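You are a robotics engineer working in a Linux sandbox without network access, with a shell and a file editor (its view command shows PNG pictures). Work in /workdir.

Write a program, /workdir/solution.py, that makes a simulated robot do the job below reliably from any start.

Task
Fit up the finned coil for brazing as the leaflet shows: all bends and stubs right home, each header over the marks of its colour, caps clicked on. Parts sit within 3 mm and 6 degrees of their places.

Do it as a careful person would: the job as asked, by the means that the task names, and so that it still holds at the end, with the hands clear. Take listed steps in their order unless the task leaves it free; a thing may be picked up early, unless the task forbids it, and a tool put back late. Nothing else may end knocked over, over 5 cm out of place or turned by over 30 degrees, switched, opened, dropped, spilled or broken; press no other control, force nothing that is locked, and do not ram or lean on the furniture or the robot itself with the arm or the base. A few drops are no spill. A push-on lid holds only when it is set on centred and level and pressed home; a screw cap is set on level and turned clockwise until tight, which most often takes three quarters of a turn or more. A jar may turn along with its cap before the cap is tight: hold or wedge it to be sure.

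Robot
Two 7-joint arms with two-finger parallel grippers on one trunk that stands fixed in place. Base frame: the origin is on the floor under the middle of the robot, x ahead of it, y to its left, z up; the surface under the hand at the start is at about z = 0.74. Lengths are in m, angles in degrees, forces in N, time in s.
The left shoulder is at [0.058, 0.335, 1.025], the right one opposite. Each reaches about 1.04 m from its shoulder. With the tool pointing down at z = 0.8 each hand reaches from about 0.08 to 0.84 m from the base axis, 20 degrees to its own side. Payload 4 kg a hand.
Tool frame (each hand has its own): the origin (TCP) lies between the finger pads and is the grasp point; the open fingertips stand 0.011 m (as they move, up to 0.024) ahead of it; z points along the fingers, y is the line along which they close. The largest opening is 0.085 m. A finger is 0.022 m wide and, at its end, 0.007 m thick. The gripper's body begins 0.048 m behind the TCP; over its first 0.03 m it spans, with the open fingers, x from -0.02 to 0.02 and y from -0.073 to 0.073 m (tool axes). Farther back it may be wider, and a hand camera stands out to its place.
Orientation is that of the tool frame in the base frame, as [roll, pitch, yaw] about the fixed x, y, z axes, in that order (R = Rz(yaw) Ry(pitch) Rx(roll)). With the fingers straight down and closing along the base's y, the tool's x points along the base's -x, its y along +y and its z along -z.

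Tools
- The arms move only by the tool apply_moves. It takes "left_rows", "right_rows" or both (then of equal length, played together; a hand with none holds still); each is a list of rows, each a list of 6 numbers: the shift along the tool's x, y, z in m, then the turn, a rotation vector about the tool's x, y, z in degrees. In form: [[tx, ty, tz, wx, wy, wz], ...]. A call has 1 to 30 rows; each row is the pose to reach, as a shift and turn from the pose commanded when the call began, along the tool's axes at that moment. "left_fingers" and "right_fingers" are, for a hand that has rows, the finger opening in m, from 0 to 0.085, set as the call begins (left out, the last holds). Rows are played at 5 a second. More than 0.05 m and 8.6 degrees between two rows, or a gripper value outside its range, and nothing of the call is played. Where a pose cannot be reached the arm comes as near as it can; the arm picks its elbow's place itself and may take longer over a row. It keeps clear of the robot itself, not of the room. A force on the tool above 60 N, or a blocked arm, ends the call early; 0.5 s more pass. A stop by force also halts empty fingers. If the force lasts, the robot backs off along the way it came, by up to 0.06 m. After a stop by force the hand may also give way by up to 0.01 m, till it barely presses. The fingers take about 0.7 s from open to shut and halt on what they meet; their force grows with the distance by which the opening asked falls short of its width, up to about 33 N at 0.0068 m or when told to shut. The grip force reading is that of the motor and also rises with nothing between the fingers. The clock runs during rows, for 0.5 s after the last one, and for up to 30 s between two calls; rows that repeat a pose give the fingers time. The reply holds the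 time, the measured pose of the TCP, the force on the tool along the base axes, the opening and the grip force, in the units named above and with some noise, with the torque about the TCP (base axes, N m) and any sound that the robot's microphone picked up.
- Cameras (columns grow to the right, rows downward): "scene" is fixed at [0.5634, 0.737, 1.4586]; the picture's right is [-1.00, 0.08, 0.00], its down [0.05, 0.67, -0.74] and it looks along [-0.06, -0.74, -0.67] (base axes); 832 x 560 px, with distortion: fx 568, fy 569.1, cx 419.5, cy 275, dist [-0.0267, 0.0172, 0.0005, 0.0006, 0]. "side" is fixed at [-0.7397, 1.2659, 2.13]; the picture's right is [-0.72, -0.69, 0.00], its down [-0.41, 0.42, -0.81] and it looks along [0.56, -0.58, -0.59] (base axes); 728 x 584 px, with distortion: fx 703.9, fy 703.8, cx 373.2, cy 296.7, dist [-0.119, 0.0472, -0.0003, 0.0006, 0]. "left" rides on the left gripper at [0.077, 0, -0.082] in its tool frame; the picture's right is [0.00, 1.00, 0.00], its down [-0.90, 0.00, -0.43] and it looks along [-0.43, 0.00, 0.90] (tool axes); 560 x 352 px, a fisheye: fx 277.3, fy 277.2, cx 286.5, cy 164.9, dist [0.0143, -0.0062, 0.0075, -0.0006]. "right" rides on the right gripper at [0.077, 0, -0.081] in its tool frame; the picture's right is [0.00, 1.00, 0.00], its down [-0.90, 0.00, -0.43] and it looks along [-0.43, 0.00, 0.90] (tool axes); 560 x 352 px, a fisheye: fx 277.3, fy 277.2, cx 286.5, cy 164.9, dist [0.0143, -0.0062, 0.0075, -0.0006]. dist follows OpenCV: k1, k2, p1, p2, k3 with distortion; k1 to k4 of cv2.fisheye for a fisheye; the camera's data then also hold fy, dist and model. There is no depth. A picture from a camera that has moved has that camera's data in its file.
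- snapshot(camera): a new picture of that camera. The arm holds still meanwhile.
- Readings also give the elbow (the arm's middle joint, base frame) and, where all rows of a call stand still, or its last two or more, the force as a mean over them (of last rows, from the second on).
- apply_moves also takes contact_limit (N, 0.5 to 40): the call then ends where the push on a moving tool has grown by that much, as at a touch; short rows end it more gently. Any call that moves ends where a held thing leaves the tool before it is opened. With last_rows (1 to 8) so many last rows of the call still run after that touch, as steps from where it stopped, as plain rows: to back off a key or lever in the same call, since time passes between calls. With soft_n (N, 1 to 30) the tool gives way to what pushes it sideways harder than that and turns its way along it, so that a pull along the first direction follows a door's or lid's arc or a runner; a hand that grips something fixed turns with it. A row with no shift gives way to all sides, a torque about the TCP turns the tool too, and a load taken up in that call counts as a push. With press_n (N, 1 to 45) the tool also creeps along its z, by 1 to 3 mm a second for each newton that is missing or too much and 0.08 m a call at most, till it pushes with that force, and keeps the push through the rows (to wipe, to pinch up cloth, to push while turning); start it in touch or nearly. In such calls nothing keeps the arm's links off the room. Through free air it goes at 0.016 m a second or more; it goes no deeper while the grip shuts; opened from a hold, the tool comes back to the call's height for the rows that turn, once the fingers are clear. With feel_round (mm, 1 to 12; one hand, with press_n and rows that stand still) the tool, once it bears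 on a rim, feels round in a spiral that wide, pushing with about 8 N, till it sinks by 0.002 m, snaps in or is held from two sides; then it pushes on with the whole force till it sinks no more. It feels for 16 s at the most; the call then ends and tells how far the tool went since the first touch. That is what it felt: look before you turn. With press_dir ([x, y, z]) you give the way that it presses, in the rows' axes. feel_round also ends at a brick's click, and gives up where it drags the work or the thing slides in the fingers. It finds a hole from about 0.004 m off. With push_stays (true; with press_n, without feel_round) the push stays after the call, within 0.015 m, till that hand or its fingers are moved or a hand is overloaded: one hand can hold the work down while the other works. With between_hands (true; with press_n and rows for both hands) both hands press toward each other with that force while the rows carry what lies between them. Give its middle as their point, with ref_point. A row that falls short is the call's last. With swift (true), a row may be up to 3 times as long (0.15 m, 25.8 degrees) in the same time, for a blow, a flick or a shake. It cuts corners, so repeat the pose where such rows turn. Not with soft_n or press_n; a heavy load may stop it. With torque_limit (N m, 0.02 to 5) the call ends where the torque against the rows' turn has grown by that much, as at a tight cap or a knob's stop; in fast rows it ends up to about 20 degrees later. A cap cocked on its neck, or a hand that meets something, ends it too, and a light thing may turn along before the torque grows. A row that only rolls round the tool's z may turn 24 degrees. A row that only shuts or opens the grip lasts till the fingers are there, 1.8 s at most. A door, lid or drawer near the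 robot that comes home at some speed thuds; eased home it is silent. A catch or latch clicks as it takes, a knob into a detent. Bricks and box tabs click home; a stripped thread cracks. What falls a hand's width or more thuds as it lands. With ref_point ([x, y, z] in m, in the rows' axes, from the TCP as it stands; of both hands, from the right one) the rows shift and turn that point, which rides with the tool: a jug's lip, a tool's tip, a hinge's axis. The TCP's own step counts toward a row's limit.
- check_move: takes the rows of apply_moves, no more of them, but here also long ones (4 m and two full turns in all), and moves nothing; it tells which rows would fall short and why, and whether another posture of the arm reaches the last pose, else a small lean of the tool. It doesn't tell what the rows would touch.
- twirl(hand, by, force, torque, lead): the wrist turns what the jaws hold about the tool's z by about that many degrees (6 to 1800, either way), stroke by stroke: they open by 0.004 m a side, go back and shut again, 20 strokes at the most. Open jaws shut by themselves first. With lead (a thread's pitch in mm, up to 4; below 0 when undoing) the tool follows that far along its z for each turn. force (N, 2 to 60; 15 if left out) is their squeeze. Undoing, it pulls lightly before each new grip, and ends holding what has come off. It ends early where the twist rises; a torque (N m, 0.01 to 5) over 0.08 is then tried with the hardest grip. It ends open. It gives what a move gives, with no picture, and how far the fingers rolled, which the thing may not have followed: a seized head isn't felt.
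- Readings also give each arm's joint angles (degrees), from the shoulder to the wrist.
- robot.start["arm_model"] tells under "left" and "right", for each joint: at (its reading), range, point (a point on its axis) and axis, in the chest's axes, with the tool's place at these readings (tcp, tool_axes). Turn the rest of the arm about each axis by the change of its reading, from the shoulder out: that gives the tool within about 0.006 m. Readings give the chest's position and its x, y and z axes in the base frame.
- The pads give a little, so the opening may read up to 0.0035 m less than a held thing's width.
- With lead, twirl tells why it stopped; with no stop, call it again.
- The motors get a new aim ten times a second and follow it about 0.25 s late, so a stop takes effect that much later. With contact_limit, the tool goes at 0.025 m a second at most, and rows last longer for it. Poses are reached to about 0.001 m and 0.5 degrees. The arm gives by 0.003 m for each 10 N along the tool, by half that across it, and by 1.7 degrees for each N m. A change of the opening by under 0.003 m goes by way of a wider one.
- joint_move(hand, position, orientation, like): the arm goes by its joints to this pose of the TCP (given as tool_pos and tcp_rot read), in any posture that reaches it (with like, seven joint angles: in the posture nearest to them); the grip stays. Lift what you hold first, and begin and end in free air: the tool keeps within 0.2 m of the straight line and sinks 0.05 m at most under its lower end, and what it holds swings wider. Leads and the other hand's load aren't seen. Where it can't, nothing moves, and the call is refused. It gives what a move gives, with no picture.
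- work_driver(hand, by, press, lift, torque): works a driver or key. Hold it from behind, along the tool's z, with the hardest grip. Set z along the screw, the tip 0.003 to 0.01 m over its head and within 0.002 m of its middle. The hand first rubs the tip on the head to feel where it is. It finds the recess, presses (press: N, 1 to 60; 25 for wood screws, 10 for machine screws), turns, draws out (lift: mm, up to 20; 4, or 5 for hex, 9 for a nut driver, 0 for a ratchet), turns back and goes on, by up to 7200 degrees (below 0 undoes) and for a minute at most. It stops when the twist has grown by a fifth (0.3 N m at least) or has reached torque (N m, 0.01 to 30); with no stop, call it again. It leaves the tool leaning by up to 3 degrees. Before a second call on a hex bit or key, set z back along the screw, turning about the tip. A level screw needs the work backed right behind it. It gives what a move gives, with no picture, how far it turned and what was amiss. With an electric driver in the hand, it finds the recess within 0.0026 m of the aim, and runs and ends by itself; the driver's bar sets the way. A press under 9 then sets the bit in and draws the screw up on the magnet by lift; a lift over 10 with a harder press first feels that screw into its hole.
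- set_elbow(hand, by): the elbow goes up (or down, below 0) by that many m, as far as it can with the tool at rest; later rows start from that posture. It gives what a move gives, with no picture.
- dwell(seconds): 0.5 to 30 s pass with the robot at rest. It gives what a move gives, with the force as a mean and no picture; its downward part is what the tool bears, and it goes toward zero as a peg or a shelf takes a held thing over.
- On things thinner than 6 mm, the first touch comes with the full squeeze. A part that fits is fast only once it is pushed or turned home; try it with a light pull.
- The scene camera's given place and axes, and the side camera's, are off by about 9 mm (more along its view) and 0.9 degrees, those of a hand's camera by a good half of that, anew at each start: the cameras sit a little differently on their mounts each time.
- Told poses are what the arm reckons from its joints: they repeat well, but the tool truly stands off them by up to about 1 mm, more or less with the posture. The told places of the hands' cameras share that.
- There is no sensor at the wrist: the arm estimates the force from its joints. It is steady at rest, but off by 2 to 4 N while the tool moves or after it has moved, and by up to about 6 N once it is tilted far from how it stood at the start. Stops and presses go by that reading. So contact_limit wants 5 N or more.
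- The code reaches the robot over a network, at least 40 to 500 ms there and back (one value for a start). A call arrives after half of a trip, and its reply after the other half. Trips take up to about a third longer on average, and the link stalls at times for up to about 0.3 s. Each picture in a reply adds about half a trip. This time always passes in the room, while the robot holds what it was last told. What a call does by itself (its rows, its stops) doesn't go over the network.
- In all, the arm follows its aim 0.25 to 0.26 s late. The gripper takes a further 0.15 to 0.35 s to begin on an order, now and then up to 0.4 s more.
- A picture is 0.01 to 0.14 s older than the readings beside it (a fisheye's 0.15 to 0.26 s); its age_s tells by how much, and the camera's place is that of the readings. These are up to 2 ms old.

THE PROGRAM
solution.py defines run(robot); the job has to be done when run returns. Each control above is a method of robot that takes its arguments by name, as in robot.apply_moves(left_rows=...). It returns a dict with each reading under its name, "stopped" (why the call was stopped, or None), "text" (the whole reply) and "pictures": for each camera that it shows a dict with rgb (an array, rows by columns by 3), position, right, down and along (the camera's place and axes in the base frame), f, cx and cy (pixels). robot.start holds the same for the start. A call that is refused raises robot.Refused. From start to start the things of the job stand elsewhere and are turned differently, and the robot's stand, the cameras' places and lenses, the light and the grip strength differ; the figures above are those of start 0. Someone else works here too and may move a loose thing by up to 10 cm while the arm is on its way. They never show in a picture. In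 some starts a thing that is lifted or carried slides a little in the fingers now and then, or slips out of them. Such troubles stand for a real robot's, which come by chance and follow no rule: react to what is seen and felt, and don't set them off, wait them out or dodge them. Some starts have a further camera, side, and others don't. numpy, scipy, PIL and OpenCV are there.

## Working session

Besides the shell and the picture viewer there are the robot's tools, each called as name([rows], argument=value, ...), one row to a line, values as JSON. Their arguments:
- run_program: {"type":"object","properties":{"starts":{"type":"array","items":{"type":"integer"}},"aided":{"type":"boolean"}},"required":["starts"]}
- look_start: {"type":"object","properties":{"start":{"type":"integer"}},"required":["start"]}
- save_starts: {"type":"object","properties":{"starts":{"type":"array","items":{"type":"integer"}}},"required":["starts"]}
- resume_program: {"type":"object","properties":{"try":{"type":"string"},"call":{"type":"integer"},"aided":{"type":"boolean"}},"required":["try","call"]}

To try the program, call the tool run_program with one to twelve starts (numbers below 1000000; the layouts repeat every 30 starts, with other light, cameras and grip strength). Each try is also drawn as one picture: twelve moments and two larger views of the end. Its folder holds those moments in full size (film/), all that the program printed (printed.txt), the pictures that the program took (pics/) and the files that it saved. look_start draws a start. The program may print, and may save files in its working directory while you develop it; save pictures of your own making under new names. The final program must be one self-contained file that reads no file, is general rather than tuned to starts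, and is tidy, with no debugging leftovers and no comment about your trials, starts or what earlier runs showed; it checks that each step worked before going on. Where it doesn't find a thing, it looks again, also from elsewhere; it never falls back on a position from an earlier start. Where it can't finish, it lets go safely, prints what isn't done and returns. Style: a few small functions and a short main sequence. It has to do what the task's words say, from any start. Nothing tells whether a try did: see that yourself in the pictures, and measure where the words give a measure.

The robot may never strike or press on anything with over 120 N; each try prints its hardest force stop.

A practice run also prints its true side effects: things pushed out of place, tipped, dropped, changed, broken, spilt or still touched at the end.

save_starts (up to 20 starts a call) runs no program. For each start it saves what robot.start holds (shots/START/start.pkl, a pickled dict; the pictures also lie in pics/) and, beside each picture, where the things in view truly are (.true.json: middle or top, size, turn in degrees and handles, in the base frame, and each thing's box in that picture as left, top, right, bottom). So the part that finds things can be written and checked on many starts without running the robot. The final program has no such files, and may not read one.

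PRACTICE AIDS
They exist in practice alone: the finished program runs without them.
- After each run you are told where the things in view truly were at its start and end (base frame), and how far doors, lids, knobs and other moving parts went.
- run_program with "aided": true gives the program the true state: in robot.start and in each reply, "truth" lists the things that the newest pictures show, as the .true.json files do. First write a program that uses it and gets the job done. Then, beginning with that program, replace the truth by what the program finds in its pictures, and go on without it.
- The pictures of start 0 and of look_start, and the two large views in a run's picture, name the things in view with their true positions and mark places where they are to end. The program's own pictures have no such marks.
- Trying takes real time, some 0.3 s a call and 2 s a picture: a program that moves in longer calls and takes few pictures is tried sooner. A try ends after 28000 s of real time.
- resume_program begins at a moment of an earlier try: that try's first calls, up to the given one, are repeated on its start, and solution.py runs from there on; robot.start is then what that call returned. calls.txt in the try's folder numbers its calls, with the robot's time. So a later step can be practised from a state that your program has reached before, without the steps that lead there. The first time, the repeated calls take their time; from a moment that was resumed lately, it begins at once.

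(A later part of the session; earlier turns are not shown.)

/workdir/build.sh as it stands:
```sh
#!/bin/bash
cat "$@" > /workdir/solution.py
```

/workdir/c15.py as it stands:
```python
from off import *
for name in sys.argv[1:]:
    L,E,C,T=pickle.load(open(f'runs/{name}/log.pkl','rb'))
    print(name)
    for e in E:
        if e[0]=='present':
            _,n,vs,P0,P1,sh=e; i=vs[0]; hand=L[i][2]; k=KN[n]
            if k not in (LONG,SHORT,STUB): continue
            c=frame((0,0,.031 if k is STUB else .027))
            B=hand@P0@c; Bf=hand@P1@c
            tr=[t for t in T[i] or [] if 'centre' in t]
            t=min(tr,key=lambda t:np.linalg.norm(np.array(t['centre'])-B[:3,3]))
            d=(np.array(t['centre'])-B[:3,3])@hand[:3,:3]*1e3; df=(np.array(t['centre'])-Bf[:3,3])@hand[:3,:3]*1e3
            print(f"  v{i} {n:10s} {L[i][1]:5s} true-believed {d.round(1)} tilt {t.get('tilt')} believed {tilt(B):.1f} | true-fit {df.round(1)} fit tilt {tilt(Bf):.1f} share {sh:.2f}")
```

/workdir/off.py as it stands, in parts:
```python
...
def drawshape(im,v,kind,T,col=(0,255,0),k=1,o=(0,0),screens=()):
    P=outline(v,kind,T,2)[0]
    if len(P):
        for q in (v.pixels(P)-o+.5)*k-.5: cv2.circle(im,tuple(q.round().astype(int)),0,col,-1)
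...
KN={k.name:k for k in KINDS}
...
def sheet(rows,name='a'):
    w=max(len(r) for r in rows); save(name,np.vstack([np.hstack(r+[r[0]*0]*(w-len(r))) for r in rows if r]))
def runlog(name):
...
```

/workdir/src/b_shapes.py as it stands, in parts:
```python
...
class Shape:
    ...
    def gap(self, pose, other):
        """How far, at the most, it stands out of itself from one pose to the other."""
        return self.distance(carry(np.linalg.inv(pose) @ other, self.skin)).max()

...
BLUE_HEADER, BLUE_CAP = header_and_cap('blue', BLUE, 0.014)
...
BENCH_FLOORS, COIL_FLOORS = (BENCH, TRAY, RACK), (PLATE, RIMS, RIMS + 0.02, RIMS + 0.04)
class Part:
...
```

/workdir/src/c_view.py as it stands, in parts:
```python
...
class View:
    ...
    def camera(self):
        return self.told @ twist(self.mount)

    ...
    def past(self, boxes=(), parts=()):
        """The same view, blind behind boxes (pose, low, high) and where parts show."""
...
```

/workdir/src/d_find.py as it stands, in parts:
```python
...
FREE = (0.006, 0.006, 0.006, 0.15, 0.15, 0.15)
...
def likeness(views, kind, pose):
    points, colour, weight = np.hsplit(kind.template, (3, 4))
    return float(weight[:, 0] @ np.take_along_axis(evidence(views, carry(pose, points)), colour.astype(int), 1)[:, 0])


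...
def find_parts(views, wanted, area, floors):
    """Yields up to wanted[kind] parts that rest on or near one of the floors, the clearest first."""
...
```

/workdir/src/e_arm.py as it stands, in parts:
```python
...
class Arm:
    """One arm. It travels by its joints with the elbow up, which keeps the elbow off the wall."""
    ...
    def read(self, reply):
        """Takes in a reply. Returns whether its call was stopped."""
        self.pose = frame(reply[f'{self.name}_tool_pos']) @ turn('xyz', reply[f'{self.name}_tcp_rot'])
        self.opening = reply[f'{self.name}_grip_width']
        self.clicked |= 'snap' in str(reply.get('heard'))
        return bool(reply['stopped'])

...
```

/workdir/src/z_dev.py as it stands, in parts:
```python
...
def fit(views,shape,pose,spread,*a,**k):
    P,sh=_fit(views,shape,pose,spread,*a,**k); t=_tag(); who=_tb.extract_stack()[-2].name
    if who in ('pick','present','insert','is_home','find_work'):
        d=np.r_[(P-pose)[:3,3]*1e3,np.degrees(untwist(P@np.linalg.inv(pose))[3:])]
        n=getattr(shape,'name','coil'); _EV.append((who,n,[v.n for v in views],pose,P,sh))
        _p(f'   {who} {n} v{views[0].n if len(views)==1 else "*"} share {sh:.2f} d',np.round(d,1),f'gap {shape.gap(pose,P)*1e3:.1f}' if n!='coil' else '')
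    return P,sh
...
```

View /workdir/runs/015_start8/film.png

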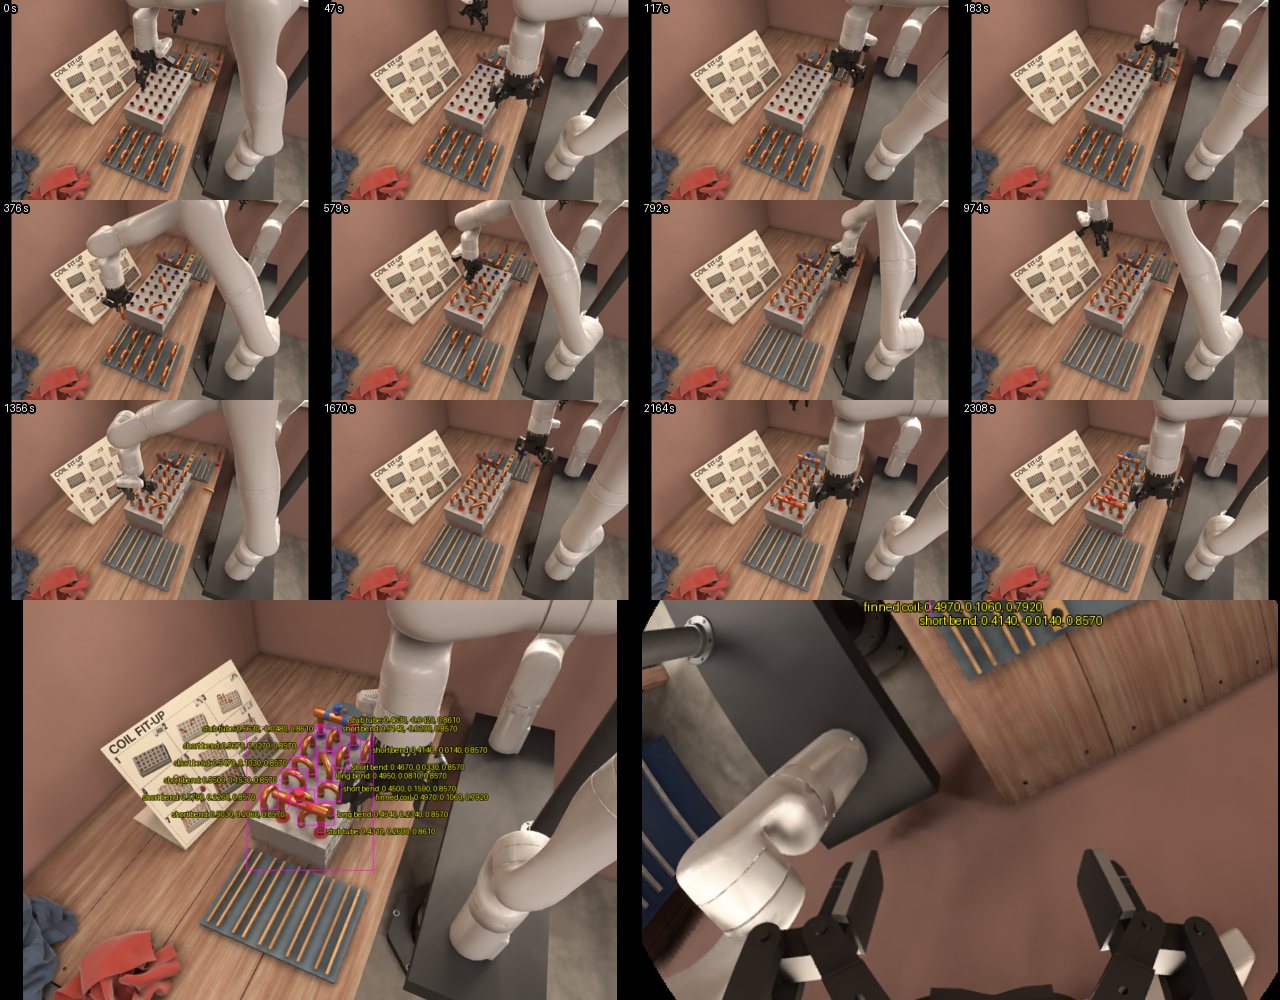

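```bash
cd /workdir
for s in 0 3 8 10; do echo "== $s"; grep -E "PULL|TROUBLE|SURVEY" runs/015_start$s/dev.txt | cut -c1-220; done
```

```text
== 0
SURVEY v0-23 filled 0 loose 20 real 145 [('blue header', [0.702, -0.352, 0.746], 6)]
PULL long bend dz 0.1 ([0.1, -0.7, 10.8], '')
PULL short bend dz 0.0 ([-3.0, 0.0, 9.9], '')
PULL stub dz 0.1 ([-0.1, -1.1, 11.2], '')
PULL red header dz 0.0 ([0.5, -1.2, 10.7], '')
TROUBLE a blue header is not where it was [ 0.70165546 -0.35406739] after v 76
SURVEY v77-102 filled 17 loose 3 real 861 [('blue header', [0.703, -0.352, 0.746], 6), ('red cap', [0.388, -0.481, 0.74], 0), ('blue cap', [0.492, -0.393, 0.76], 0)]
PULL blue header dz 0.1 ([-0.3, 1.1, 9.9], '')
PULL red cap dz 0.0 ([-0.5, 0.5, 11.4], '')
PULL blue cap dz 0.0 ([-1.4, 0.3, 10.4], '')
SURVEY v122-145 filled 20 loose 0 real 1208 []
== 3
SURVEY v0-23 filled 0 loose 20 real 143 [('stub', [0.607, -0.223, 0.747], 30)]
PULL long bend dz 0.0 ([-4.7, -3.0, 11.4], '')
PULL short bend dz 0.0 ([-1.1, -0.3, 9.8], '')
PULL stub dz 0.1 ([-4.4, -2.7, 11.9], '')
TROUBLE the right arm was held up, or lost its load [0.6312 0.0825] after v 63
SURVEY v64-91 filled 13 loose 7 real 792 [('stub', [0.653, 0.048, 0.747], 90), ('stub', [0.607, -0.222, 0.747], 31)]
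PULL red header dz 0.0 ([-2.6, 1.7, 10.2], '')
PULL blue header dz 0.2 ([-1.1, 1.5, 8.3], '')
PULL red cap dz 0.0 ([-0.9, -0.6, 12.4], '')
PULL blue cap dz 0.1 ([-1.5, 1.7, 10.5], '')
SURVEY v134-157 filled 20 loose 0 real 1372 []
== 8
SURVEY v0-23 filled 0 loose 20 real 149 [('blue header', [0.596, -0.203, 0.746], 6), ('long bend', [0.293, -0.189, 0.746], 8)]
PULL long bend dz 0.2 ([2.2, 3.6, 5.6], '')
PULL short bend dz 0.1 ([-1.8, 3.1, 8.0], '')
PULL stub dz 0.2 ([-1.5, -1.2, 7.5], '')
TROUBLE the left arm was held up, or lost its load [ 0.3248 -0.0877] after v 68
SURVEY v69-97 filled 13 loose 7 real 787 [('blue header', [0.596, -0.202, 0.746], 6), ('stub', [0.243, -0.064, 0.748], 90)]
TROUBLE the stub does not look home [0.53114398 0.2512658 ] after v 100
SURVEY v101-129 filled 14 loose 6 real 1015 [('blue header', [0.597, -0.202, 0.746], 6), ('stub', [0.242, -0.064, 0.747], 90)]
TROUBLE the stub does not look home [ 0.56784026 -0.03070712] after v 147
SURVEY v148-176 filled 16 loose 4 real 1371 [('blue header', [0.597, -0.202, 0.746], 6)]
PULL red header dz 0.2 ([0.0, 0.0, 7.1], '')
PULL blue header dz 0.1 ([-0.3, -1.3, 8.6], '')
PULL red cap dz 0.4 ([-0.6, -1.3, 11.2], '')
PULL blue cap dz 0.1 ([-1.1, -0.8, 9.9], '')
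SURVEY v198-221 filled 20 loose 0 real 1727 []
== 10
SURVEY v0-23 filled 0 loose 20 real 153 [('long bend', [0.281, -0.199, 0.747], 8)]
PULL long bend dz 0.1 ([-0.1, 0.7, 3.8], '')
PULL short bend dz 0.1 ([-2.0, 0.7, 9.8], '')
TROUBLE the short bend does not go in [0.39212096 0.03034263] after v 60
SURVEY v61-89 filled 10 loose 10 real 807 []
PULL stub dz 0.2 ([2.6, -0.9, 4.5], '')
PULL red header dz -0.8 ([1.5, -0.4, 9.0], '')
PULL blue header dz -0.2 ([-0.7, -2.6, 7.9], '')
PULL red cap dz 0.1 ([0.4, -0.6, 11.1], '')
PULL blue cap dz 0.1 ([0.9, -0.6, 8.5], '')
SURVEY v129-152 filled 20 loose 0 real 1482 []
```

```bash
cd /workdir && grep -B5 -A4 "PULL" runs/015_start0/dev.txt | head -24 | cut -c1-200; grep -B12 -A3 "TROUBLE" runs/015_start0/dev.txt | cut -c1-200; grep -B8 -A3 "TROUBLE" runs/015_start3/dev.txt runs/015_start8/dev.txt runs/015_start10/dev.txt | cut -d/ -f3- | cut -c8-230
```

```text
   present long bend v25 share 0.67 d [ 0.4 -0.3  0.2  0.4  0.7 -0.2] gap 0.8
   insert coil v25 share 0.91 d [ 0.6 -1.2  0.  -0.  -0.  -0.2] 
      230.1 insert [0.5196 0.1194 0.8824] F [2.6, 1.6, 3.3] w 0.0152  
      231.5 insert/press [0.5193 0.1201 0.882 ] F [-2.6, -4.9, 19.0] w 0.0152  
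      233.5 insert [0.5195 0.1201 0.8821] F [0.1, -0.7, 10.8] w 0.0152  
PULL long bend dz 0.1 ([0.1, -0.7, 10.8], '')
      234.8 insert/press [0.5195 0.1202 0.882 ] F [-2.8, -3.7, 19.4] w 0.0152  
      236.4 insert/release/grip [0.52   0.1204 0.882 ] F [-0.4, 1.7, 0.4] w 0.0356  
      237.8 insert/release [0.5196 0.12   0.9226] F [1.8, 1.7, -0.5] w 0.0356  
   is_home long bend v26 share 0.92 d [ 0.2 -0.5 -1.4  0.6  0.3 -0. ] gap 1.8
--
   present short bend v31 share 0.64 d [ 0.2  1.1 -0.6 -0.2 -0.6  0.1] gap 1.4
   insert coil v31 share 0.80 d [-0.4 -1.1  0.   0.   0.   0. ] 
      320.6 insert [0.6423 0.1252 0.8842] F [-2.6, -1.6, 4.5] w 0.0152  
      321.9 insert/press [0.6434 0.1252 0.8836] F [-5.2, 0.8, 18.2] w 0.0152  
      323.9 insert [0.6434 0.1252 0.8836] F [-3.0, 0.0, 9.9] w 0.0152  
PULL short bend dz 0.0 ([-3.0, 0.0, 9.9], '')
      325.2 insert/press [0.6435 0.1252 0.8836] F [-6.1, 1.0, 19.7] w 0.0152  
      327.2 insert/release/grip [0.6434 0.1253 0.8836] F [0.1, 0.4, -0.6] w 0.0356  
      328.6 insert/release [0.6429 0.1263 0.924 ] F [1.2, -1.9, -0.6] w 0.0356  
   is_home short bend v32 share 0.94 d [ 0.2 -0.2  1.7  0.1  0.5 -0. ] gap 1.8
--
   present stub v61 share 0.40 d [-0.1  0.2 -0.1  0.   1.3 -0. ] gap 1.5
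   insert coil v61 share 0.43 d [-0.7 -0.7  0.   0.   0.   0.1] 
      856.5 insert/travel [ 0.6131 -0.3312  0.9066] F [1.0, 1.4, -0.3] w 0.0216  
      868.8 insert/travel [0.5387 0.1474 0.9747] F [0.4, 1.6, 0.6] w 0.0216  
   present red header v73 share 0.84 d [-0.7  0.2 -0.2  0.  -0.1 -0.1] gap 0.7
   insert coil v73 share 0.79 d [-0.  -0.4 -0.  -0.   0.   0.1] 
      874.9 insert [0.5394 0.146  0.9202] F [2.1, 0.5, 4.5] w 0.0216  
      876.2 insert/press [0.5405 0.1466 0.9199] F [-0.1, -2.4, 17.7] w 0.0216  
      878.2 insert [0.5402 0.1466 0.9199] F [0.5, -1.2, 10.7] w 0.0216  
PULL red header dz 0.0 ([0.5, -1.2, 10.7], '')
      879.5 insert/press [0.5405 0.1465 0.9197] F [-0.6, -2.5, 19.2] w 0.0216  
      881.7 insert/release/grip [0.5401 0.1463 0.9199] F [2.0, 1.1, -1.2] w 0.0416  
      883.1 insert/release [0.5395 0.146  0.9586] F [-1.0, 0.6, 1.7] w 0.0416  
   is_home red header v74 share 0.85 d [ 0.3 -0.7  2.7  1.1  0.7 -0.1] gap 3.6
TROUBLE a blue header is not where it was [ 0.70165546 -0.35406739] after v 76
   find_work coil v* share 0.74 d [ 0.2 -1.7  0.   0.   0.  -0.1] 
   is_home long bend v* share 0.83 d [-0.1  0.3  0.8  0.4  0.2  0.5] gap 1.1
   is_home long bend v* share 0.82 d [-0.3 -0.5  0.9 -0.3  0.6 -0.1] gap 1.2
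-      747.7 insert/release/grip [0.4415 0.1505 0.8879] F [0.6, 0.7, -0.2] w 0.0355  
-      749.1 insert/release [0.443  0.1509 0.9293] F [0.4, 0.2, -0.6] w 0.0355  
-   is_home stub v62 share 0.76 d [ 0.2  0.3 -2.9 -0.6  0.3 -0. ] gap 3.0
-seat 13 stub right cost 8.5 direct True from [0.7035 0.0081 0.7386] lean 0 tool lean 15/15 home z 0.8873 real 618
-   pick stub v63 share 0.56 d [ 0.1 -0.4 -0.   0.   0.1 -0. ] gap 0.5
-      764.0 pick/grip [0.7017 0.0076 0.7951] F [0.0, 0.4, 0.7] w 0.016  
-      767.0 insert/travel [0.7016 0.0065 0.9167] F [-0.4, 0.3, -1.8] w 0.016  
-      769.4 insert/travel [0.6312 0.0825 0.9707] F [0.0, 1.4, -1.2] w 0.0 (right hand): the held thing left the tool; the commanded pose is n thud
:TROUBLE the right arm was held up, or lost its load [0.6312 0.0825] after v 63
-      770.5 let_go/release/grip [0.6312 0.0826 0.9704] F [0.1, 1.0, -1.2] w 0.0198  
-   find_work coil v* share 0.77 d [ 1.9  1.1 -0.  -0.  -0.   0.4] 
-   is_home long bend v* share 0.84 d [ 0.3  0.  -0.1 -0.3 -0.2 -0. ] gap 0.4

-      776.7 insert/release/grip [0.4312 0.2602 0.8847] F [0.5, 0.7, -1.3] w 0.0356  
-      778.2 insert/release [0.4304 0.2607 0.9292] F [0.6, 1.7, -0.9] w 0.0356  
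-   is_home stub v67 share 0.75 d [ 0.  -0.  -1.7  0.2 -0.1 -0. ] gap 1.7
-seat 13 stub left cost 8.0 direct True from [ 0.3248 -0.0881  0.7381] lean 0 tool lean 0/0 home z 0.8875 real 598
-   pick stub v68 share 0.72 d [-0.   0.2 -0.   0.   0.2  0. ] gap 0.2
-      795.1 pick/grip [ 0.3251 -0.0881  0.7956] F [0.5, 1.1, 1.0] w 0.0158  
-      798.7 insert/travel [ 0.3243 -0.0879  0.9715] F [0.4, -0.5, -3.0] w 0.0  thud
-      799.5 insert/travel [ 0.3248 -0.0877  0.9711] F [-0.1, 0.2, -2.3] w 0.0 (left hand): the held thing left the tool; the commanded pose is no 
:TROUBLE the left arm was held up, or lost its load [ 0.3248 -0.0877] after v 68
-      800.8 let_go/release/grip [ 0.3246 -0.0878  0.9712] F [-0.8, 0.5, -2.7] w 0.0201  
-   find_work coil v* share 0.78 d [ 1.7  0.4  0.  -0.   0.  -0.5] 
-   is_home long bend v* share 0.85 d [ 0.1 -0.1  0.6 -0.3 -0.2  0.1] gap 0.7

-      1089.3 insert/travel [0.5301 0.2525 0.9414] F [1.7, -0.7, -0.9] w 0.0155  
-   present stub v99 share 0.17 d [0.6 0.1 0.2 0.  0.9 0. ] gap 0.6
-   insert coil v99 share 0.71 d [ 0.9 -1.5  0.   0.   0.   0.1] 
-      1095.8 insert [0.5313 0.2531 0.886 ] F [-0.3, 2.7, 1.3] w 0.0155  
-      1097.2 insert/press [0.5314 0.2532 0.8855] F [-3.6, -2.1, 16.8] w 0.0155  
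-      1099.1 insert/release/grip [0.532  0.2533 0.8853] F [-0.7, -0.3, -0.4] w 0.0353  
-      1100.6 insert/release [0.5315 0.2512 0.9236] F [0.6, 0.7, 0.3] w 0.0353  
-   is_home stub v100 share 0.27 d [ 0.1 -0.  -2.2  0.1  0.4 -0. ] gap 2.2
:TROUBLE the stub does not look home [0.53114398 0.2512658 ] after v 100
-   find_work coil v* share 0.80 d [ 1.7  0.4  0.   0.  -0.  -0.5] 
-   is_home long bend v* share 0.87 d [-0.1 -0.   0.1 -0.2 -0.   0.1] gap 0.2
-   is_home long bend v* share 0.90 d [ 0.2 -0.1  0.3  0.  -0.1  0.1] gap 0.4

-      1547.2 insert/travel [ 0.5674 -0.0321  0.933 ] F [2.3, -0.6, -2.3] w 0.0155  
-   present stub v146 share 0.40 d [-0.3  0.5 -0.1  0.1  1.2  0.1] gap 1.7
-   insert coil v146 share 0.84 d [-0.2  0.8 -0.  -0.   0.  -0. ] 
-      1551.6 insert [ 0.5686 -0.0309  0.8781] F [0.8, -0.8, 0.4] w 0.0155  
-      1553.0 insert/press [ 0.5688 -0.0312  0.8772] F [-3.0, 2.9, 17.1] w 0.0155  
-      1555.1 insert/release/grip [ 0.5688 -0.0307  0.8773] F [1.0, -1.1, -3.7] w 0.0356  
-      1556.5 insert/release [ 0.5677 -0.0317  0.9183] F [0.8, -1.1, -3.8] w 0.0356  
-   is_home stub v147 share 0.31 d [ 0.1  0.2 -5.  -0.6  0.4  0. ] gap 5.1
:TROUBLE the stub does not look home [ 0.56784026 -0.03070712] after v 147
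-   find_work coil v* share 0.79 d [ 1.8  0.3  0.  -0.  -0.  -0.5] 
-   is_home long bend v* share 0.86 d [-0.3  0.2  0.1  0.1  0.3  0.2] gap 0.4
-   is_home long bend v* share 0.88 d [ 0.1 -0.1  0.2  0.1  0.1 -0. ] gap 0.3

-      758.9 pick/grip [0.5709 0.4692 0.8023] F [1.2, 0.6, 2.5] w 0.0152  
-      761.7 insert/travel [0.5718 0.4693 0.8443] F [1.1, -0.7, 0.2] w 0.0152  
-      774.5 insert/travel [0.3921 0.03   0.9376] F [0.5, -0.8, 1.0] w 0.0155  
-   present short bend v60 share 0.34 d [ 0.6 -0.1 -0.1 -0.2  0.3  0. ] gap 0.6
-   insert coil v60 share 0.83 d [ 0.1  0.5  0.  -0.   0.   0. ] 
-      781.6 insert [0.3925 0.0318 0.8959] F [1.3, -2.1, 0.8] w 0.0155 in row 7 (left hand): the force on the tool changed by as much as w 
-      799.0 insert/press [0.3928 0.0317 0.8947] F [0.3, -2.8, 10.7] w 0.0155  
-      816.0 insert/press [0.3931 0.0315 0.8941] F [0.9, -0.9, 9.7] w 0.0155  
:TROUBLE the short bend does not go in [0.39212096 0.03034263] after v 60
-      829.3 let_go [0.6062 0.0294 0.8043] F [0.5, -0.6, 1.9] w 0.0155 in row 10 (left hand): the force on the tool changed by as much as  
-      831.0 let_go/release/grip [0.6062 0.0295 0.8043] F [0.6, -1.0, 1.1] w 0.0359  
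-   find_work coil v* share 0.81 d [ 0.  -3.   0.  -0.   0.   0.1] 
```

```bash
cd /workdir && grep -B14 "TROUBLE" runs/015_start0/dev.txt | tail -5 | cut -c1-200; grep -n "v7[56]" runs/015_start0/dev.txt | cut -c1-200; python3 c15.py 015_start10 015_start3 015_start8| awk '{ if ($0 ~ /start/ || $0 ~ /tilt [2-9]|tilt [1-9][0-9]/) print}' | grep -E "start|\] tilt ([2-9]|[1-9][0-9]) " | cut -c1-150; cat > c17.py <<'EOF'
from off import *
rows=[[]]
for a in sys.argv[1:]:
    name,i=a.split(':'); V,E=runlog(name); i=int(i); v=V[i]; im=np.clip(v.lens['rgb']*1.0,0,255).astype(np.uint8); im=cv2.resize(im,None,fx=1.4,fy=1.4,interpolation=cv2.INTER_CUBIC)
    for e in E:
        if e[0] in('pick','is_home','present') and e[2]==[i]:
            P=v.hand@e[3] if e[0]=='present' else e[3]; drawshape(im,v,KN[e[1]],P,k=1.4)
    cv2.putText(im,a+' '+v.tag,(5,20),0,.6,(255,255,0),1)
    if len(rows[-1])==2: rows.append([])
    rows[-1].append(im)
sheet(rows)
EOF
python3 c17.py 015_start8:100 015_start8:147 015_start0:76 015_start10:60
```

```text
      879.5 insert/press [0.5405 0.1465 0.9197] F [-0.6, -2.5, 19.2] w 0.0216  
      881.7 insert/release/grip [0.5401 0.1463 0.9199] F [2.0, 1.1, -1.2] w 0.0416  
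      883.1 insert/release [0.5395 0.146  0.9586] F [-1.0, 0.6, 1.7] w 0.0416  
   is_home red header v74 share 0.85 d [ 0.3 -0.7  2.7  1.1  0.7 -0.1] gap 3.6
TROUBLE a blue header is not where it was [ 0.70165546 -0.35406739] after v 76
015_start10
  v25 long bend  left  true-believed [0.4 0.  3.4] tilt 3 believed 0.5 | true-fit [-1.2 -0.8  2.7] fit tilt 0.3 share 0.86
  v60 short bend left  true-believed [-1.   0.4 14.2] tilt 6 believed 0.1 | true-fit [-1.4  0.6 14.3] fit tilt 0.4 share 0.34
015_start3
  v31 short bend left  true-believed [ 0.2 -0.3  0.5] tilt 2 believed 0.1 | true-fit [ 0.1 -0.9  1.8] fit tilt 1.4 share 0.69
  v34 short bend left  true-believed [-0.1  0.8  4.6] tilt 2 believed 0.4 | true-fit [-1.7  0.1  4.2] fit tilt 2.0 share 0.73
  v40 short bend left  true-believed [-0.3  1.   6.2] tilt 3 believed 0.1 | true-fit [-1.7 -0.3  6.2] fit tilt 1.5 share 0.52
  v49 short bend left  true-believed [-1.8 -0.8  4.2] tilt 4 believed 0.3 | true-fit [-1.1 -1.2  4.7] fit tilt 1.7 share 0.70
  v52 short bend left  true-believed [1.7 0.6 4.1] tilt 3 believed 0.1 | true-fit [-0.3  0.3  3. ] fit tilt 1.1 share 0.54
  v55 short bend left  true-believed [0.3 0.1 0.2] tilt 2 believed 0.1 | true-fit [-0.1  0.4 -0.9] fit tilt 0.1 share 0.68
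  v107 stub       left  true-believed [ 0.1 -0.5 -1. ] tilt 90 believed 90.0 | true-fit [ 1.2 -1.4 -1.4] fit tilt 91.2 share 0.84
015_start8
  v42 short bend left  true-believed [-0.7  0.2  4.7] tilt 2 believed 0.3 | true-fit [-1.9 -0.3  6.5] fit tilt 1.6 share 0.74
  v139 stub       right true-believed [ 0.5 -0.7  0.1] tilt 90 believed 90.1 | true-fit [ 1.1 -1.5  0.7] fit tilt 87.4 share 0.78
```

View /workdir/tmp/a.png

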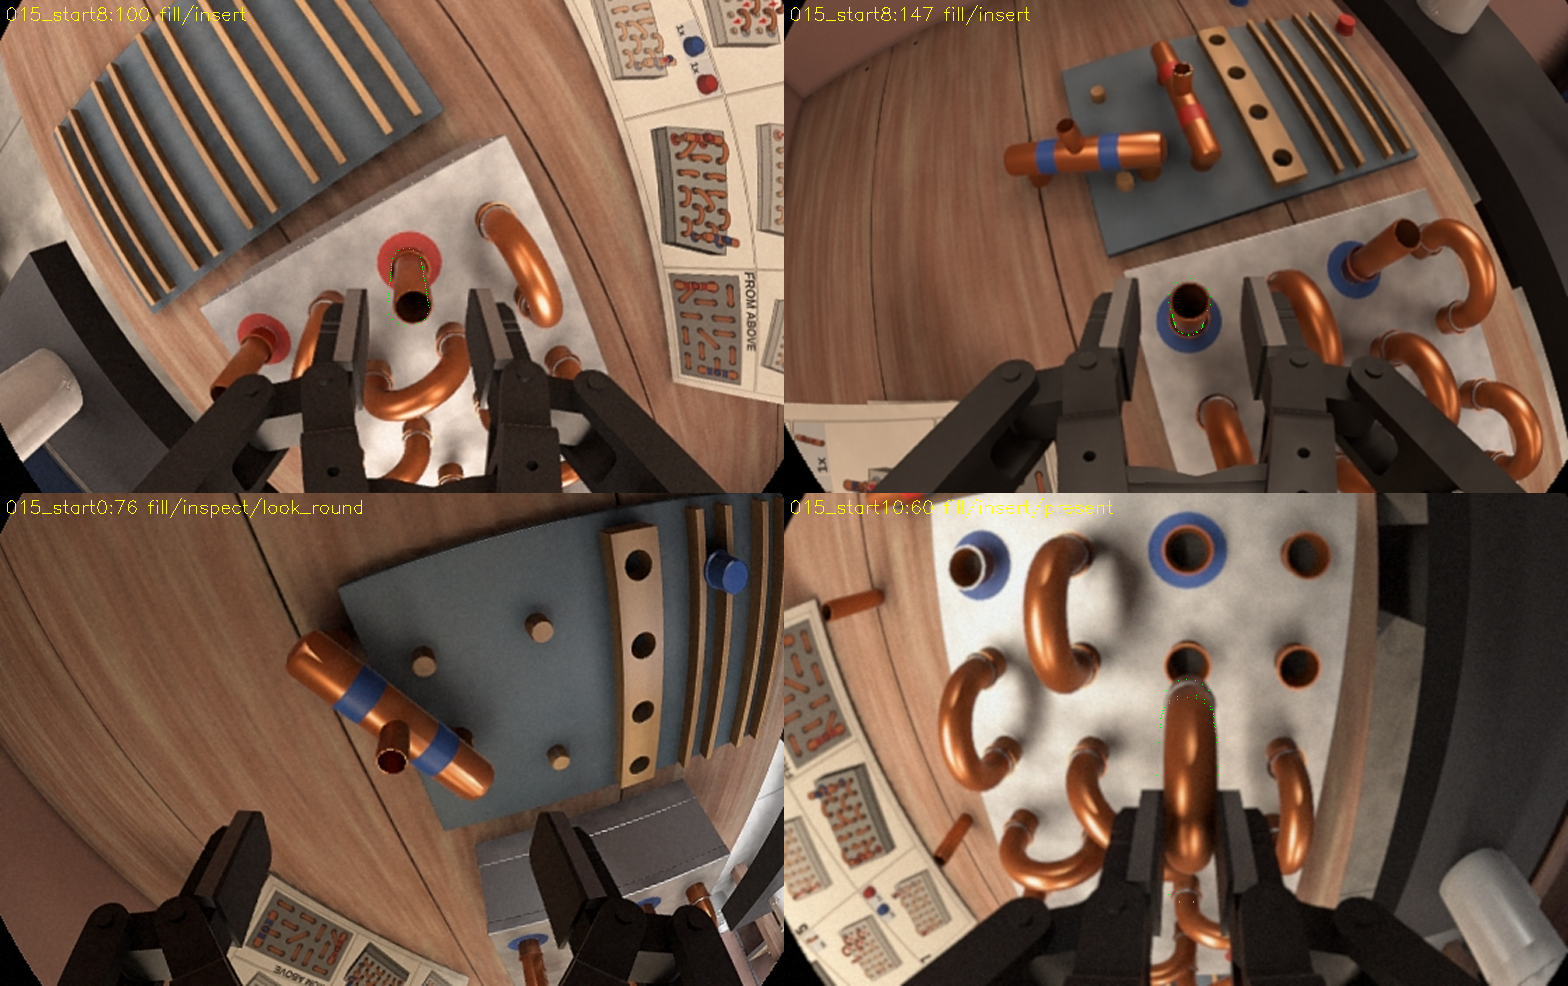

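```bash
cd /workdir && grep -n "press" runs/015_start0/calls.txt | head -4 | cut -c1-250; sed -n 1,3p runs/015_start0/calls.txt | cut -c1-200; nproc; (nohup top -b -d 20 -n 12 -w 150 > tmp/top.txt 2>&1 &)
```

```text
1 1.0 s apply_moves
2 5.4 s joint_move
3 6.3 s apply_moves
2
```

```bash
cd /workdir && grep -nE " (22[89]|23[0-9])\.[0-9] s" runs/015_start0/calls.txt; cat > jt.py <<'EOF'
def run(robot):
    np.set_printoptions(precision=4,suppress=True,linewidth=200)
    arm=Arm(robot,'right',-1)
    def go(rows,tag,**k):
        r=robot.apply_moves(right_rows=rows,**k); arm.read(r); print(tag,r['time_s'],arm.pose[:3,3],r['right_ft_force'],r['right_grip_width'],r['stopped'],r.get('heard'),[x for x in r['text'].split('\n') if not x.startswith(('left','right','chest','time'))])
    up=lambda d:[*(d*arm.pose[2,:3]).tolist(),0,0,0]
    go([up(0)]*3,'still')
    go([up(0)]*4,'press',press_n=20,press_dir=(-arm.pose[2,:3]).tolist())
    go([up(0)]*5,'still')
    for i in range(8): go([up(.003)]*3,'up3')
    go([up(-.003*i) for i in range(1,12)],'down',contact_limit=10)
    go([up(0)]*5,'still')
    go([up(0)]*4,'press',press_n=20,press_dir=(-arm.pose[2,:3]).tolist())
    go([up(0)],'open',right_fingers=.036)
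    go([up(0)]*5,'still')
    for i in range(3): go([up(.01)]*3,'up10')
EOF
./build.sh src/[a-e]_*.py jt.py
```

```text
181:181 230.1 s apply_moves
182:182 231.5 s apply_moves
183:183 233.5 s apply_moves
184:184 234.8 s apply_moves
185:185 236.4 s apply_moves
186:186 237.8 s apply_moves
187:187 237.8 s snapshot
188:188 238.7 s apply_moves
```

resume_program(try="015_start0", call=181)

```text
start 0: the program ran to its end; ended at 255 s after 19 calls; force stops 0; side effects: none; picture: runs/016_start0/film.png
truly, at the start (base frame, m): finned coil middle [0.575, -0.002, 0.792], turned -87.0 degrees; short bend middle [0.413, 0.367, 0.776], turned -91.0 degrees; short bend middle [0.411, 0.267, 0.776], turned -91.0 degrees; short bend middle [0.475, 0.366, 0.776], turned -91.0 degrees; short bend middle [0.473, 0.266, 0.776], turned -91.0 degrees; short bend middle [0.537, 0.365, 0.776], turned -91.0 degrees; short bend middle [0.535, 0.265, 0.776], turned -91.0 degrees; short bend middle [0.599, 0.365, 0.776], turned -91.0 degrees; short bend middle [0.597, 0.265, 0.776], turned -91.0 degrees; short bend middle [0.661, 0.364, 0.776], turned -91.0 degrees; short bend middle [0.659, 0.264, 0.776], turned -91.0 degrees; long bend middle [0.429, -0.294, 0.776], turned -88.0 degrees; long bend middle [0.487, -0.292, 0.776], turned -88.0 degrees; stub tube middle [0.668, -0.516, 0.771], turned 80.0 degrees; stub tube middle [0.395, -0.093, 0.771], turned 73.0 degrees; stub tube middle [0.382, -0.416, 0.771], turned 134.0 degrees
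truly, at the end (base frame, m): finned coil middle [0.575, -0.002, 0.792], turned -87.0 degrees; short bend middle [0.413, 0.367, 0.776], turned -91.0 degrees; short bend middle [0.411, 0.267, 0.776], turned -91.0 degrees; short bend middle [0.475, 0.366, 0.776], turned -91.0 degrees; short bend middle [0.473, 0.266, 0.776], turned -91.0 degrees; short bend middle [0.537, 0.365, 0.776], turned -91.0 degrees; short bend middle [0.535, 0.265, 0.776], turned -91.0 degrees; short bend middle [0.599, 0.365, 0.776], turned -91.0 degrees; short bend middle [0.597, 0.265, 0.776], turned -91.0 degrees; short bend middle [0.661, 0.364, 0.776], turned -91.0 degrees; short bend middle [0.659, 0.264, 0.776], turned -91.0 degrees; long bend middle [0.519, 0.12, 0.857], turned -132.0 degrees; long bend middle [0.487, -0.292, 0.776], turned -88.0 degrees; stub tube middle [0.668, -0.516, 0.771], turned 80.0 degrees; stub tube middle [0.395, -0.093, 0.771], turned 73.0 degrees; stub tube middle [0.382, -0.416, 0.771], turned 134.0 degrees
still 231.3 [0.5196 0.1193 0.8827] [3.0, 1.3, 3.0] 0.0152 None None []
press 232.6 [0.5193 0.1201 0.8821] [-2.9, -3.7, 19.4] 0.0152 None None []
still 234.2 [0.5194 0.1202 0.8821] [-2.8, -3.3, 20.0] 0.0152 None None []
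up3 235.3 [0.5195 0.1202 0.8822] [-2.1, -2.0, 15.3] 0.0152 None None []
up3 236.5 [0.5195 0.1202 0.8822] [-1.5, -1.0, 11.4] 0.0152 None None []
up3 237.6 [0.5195 0.1202 0.8822] [-0.3, 0.1, 7.0] 0.0152 None None []
up3 238.8 [0.5196 0.1202 0.8824] [1.0, 1.6, 4.0] 0.0152 None None []
up3 239.9 [0.5193 0.12   0.8826] [3.5, 3.1, 0.0] 0.0152 None None []
up3 241.1 [0.5196 0.1199 0.8853] [2.3, 3.8, -1.7] 0.0152 None None []
up3 242.2 [0.5194 0.1201 0.8893] [2.3, 2.4, 1.4] 0.0152 None None []
up3 243.4 [0.5195 0.1199 0.8926] [0.4, 2.1, 0.2] 0.0152 None None []
down 245.4 [0.5192 0.1198 0.8822] [0.9, 1.2, 1.2] 0.0152 stopped in row 7 (right hand): the force on the tool changed by as much as was asked; the commanded pose now lies on the row's line, as far along as the tool got None ["stopped in row 7 (right hand): the force on the tool changed by as much as was asked; the commanded pose now lies on the row's line, as far along as the tool got"]
still 246.9 [0.5193 0.1199 0.8822] [1.3, 0.8, 1.1] 0.0152 None None []
press 248.3 [0.5195 0.12   0.882 ] [-5.1, -2.3, 18.3] 0.0152 None None []
open 250.3 [0.5194 0.12   0.8822] [0.4, 1.8, 0.3] 0.0364 None None []
still 251.8 [0.5194 0.12   0.8822] [1.0, 1.8, 0.8] 0.0364 None None []
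up10 253.0 [0.5191 0.1197 0.8783] [2.3, 1.0, -0.5] 0.0364 None None []
up10 254.1 [0.5189 0.1194 0.8883] [0.1, 1.7, -1.0] 0.0364 None None []
up10 255.3 [0.5188 0.1194 0.8982] [0.5, 1.7, -1.3] 0.0364 None None []
```

```bash
cd /workdir && head -30 tmp/top.txt | tail -24 | cut -c1-120; cat > c18.py <<'EOF'
from off import *
V,E=runlog('015_start0'); S=[e for e in E if e[0]=='survey'][0]
P=[p for n,p in S[4] if n=='blue header'][0]; boxes=S[3]
vs=[v.past(boxes) for v in V[[75,76]]]
print([v.camera[:3,3] for v in vs])
Q,sh=fit(vs,BLUE_HEADER,P,FREE); print(sh,likeness(vs,BLUE_HEADER,Q),BLUE_HEADER.gap(P,Q))
import off
_fr=fit_resting
def fr(views,kind,starts):
    o=_fr(views,kind,starts); print({k:(round(BLUE_HEADER.gap(P,s)*1e3)) for k,s in starts.items()},o[1],likeness(views,kind,o[0]),BLUE_HEADER.gap(P,o[0])); return o
off.fit_resting=fr
print(list(find_parts(vs,collections.Counter([BLUE_HEADER]),Part(BLUE_HEADER,P).spot+((-.08,),(.08,)),BENCH_FLOORS)))
EOF
python3 c18.py
```

```text
  PID USER      PR  NI    VIRT    RES    SHR S  %CPU  %MEM     TIME+ COMMAND
   15 root      20   0       0      0      0 I   5.0   0.0   0:01.58 rcu_preempt
    1 root      10 -10   65324  13168   9968 S   0.0   0.3   0:45.22 process_api
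    2 root      20   0       0      0      0 S   0.0   0.0   0:00.00 kthreadd
    3 root      20   0       0      0      0 S   0.0   0.0   0:00.00 pool_workqueue_release
    4 root       0 -20       0      0      0 I   0.0   0.0   0:00.00 kworker/R-rcu_gp
    5 root       0 -20       0      0      0 I   0.0   0.0   0:00.00 kworker/R-sync_wq
    6 root       0 -20       0      0      0 I   0.0   0.0   0:00.00 kworker/R-kvfree_rcu_reclaim
    7 root       0 -20       0      0      0 I   0.0   0.0   0:00.00 kworker/R-slub_flushwq
    8 root       0 -20       0      0      0 I   0.0   0.0   0:00.00 kworker/R-netns
   10 root       0 -20       0      0      0 I   0.0   0.0   0:00.00 kworker/0:0H-kblockd
   13 root       0 -20       0      0      0 I   0.0   0.0   0:00.00 kworker/R-mm_percpu_wq
   14 root      20   0       0      0      0 S   0.0   0.0   0:00.02 ksoftirqd/0
   16 root      20   0       0      0      0 S   0.0   0.0   0:00.00 rcu_exp_par_gp_kthread_worker/0
   17 root      20   0       0      0      0 S   0.0   0.0   0:00.00 rcu_exp_gp_kthread_worker
   18 root      rt   0       0      0      0 S   0.0   0.0   0:00.06 migration/0
   19 root       0 -20       0      0      0 I   0.0   0.0   0:00.00 kworker/R-vmap_drain
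   20 root       0 -20       0      0      0 I   0.0   0.0   0:00.00 kworker/R-vmap_drain_helpers
   21 root      20   0       0      0      0 S   0.0   0.0   0:00.00 cpuhp/0
   22 root      20   0       0      0      0 S   0.0   0.0   0:00.00 cpuhp/1
   23 root      rt   0       0      0      0 S   0.0   0.0   0:00.06 migration/1
   24 root      20   0       0      0      0 S   0.0   0.0   0:00.04 ksoftirqd/1
   26 root       0 -20       0      0      0 I   0.0   0.0   0:00.00 kworker/1:0H-kblockd
   27 root      20   0       0      0      0 S   0.0   0.0   0:00.00 kdevtmpfs
[array([ 0.664, -0.236,  0.951]), array([ 0.663, -0.47 ,  0.951])]
0.6879788 0.16699926872676893 0.0013079818248281569
{0: 22, 85: 29, 99: 29, 30: 21, 60: 28} 0.46740022 0.18329599794084878 0.009579940374857402
{0: 52, 85: 54, 99: 50, 30: 49, 60: 52} 0.120234825 0.17345368378467224 0.05015871600227555
{0: 52, 85: 59, 99: 52, 30: 54, 60: 56} 0.30046526 0.0844749043096488 0.053427235260371714
{0: 22, 85: 29, 99: 29, 30: 21, 60: 28} 0.46740022 0.18329599794084878 0.009579940374857402
{0: 52, 85: 54, 99: 50, 30: 49, 60: 52} 0.120234825 0.17345368378467224 0.05015871600227555
{0: 52, 85: 59, 99: 52, 30: 54, 60: 56} 0.30046526 0.0844749043096488 0.053427235260371714
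[]
```

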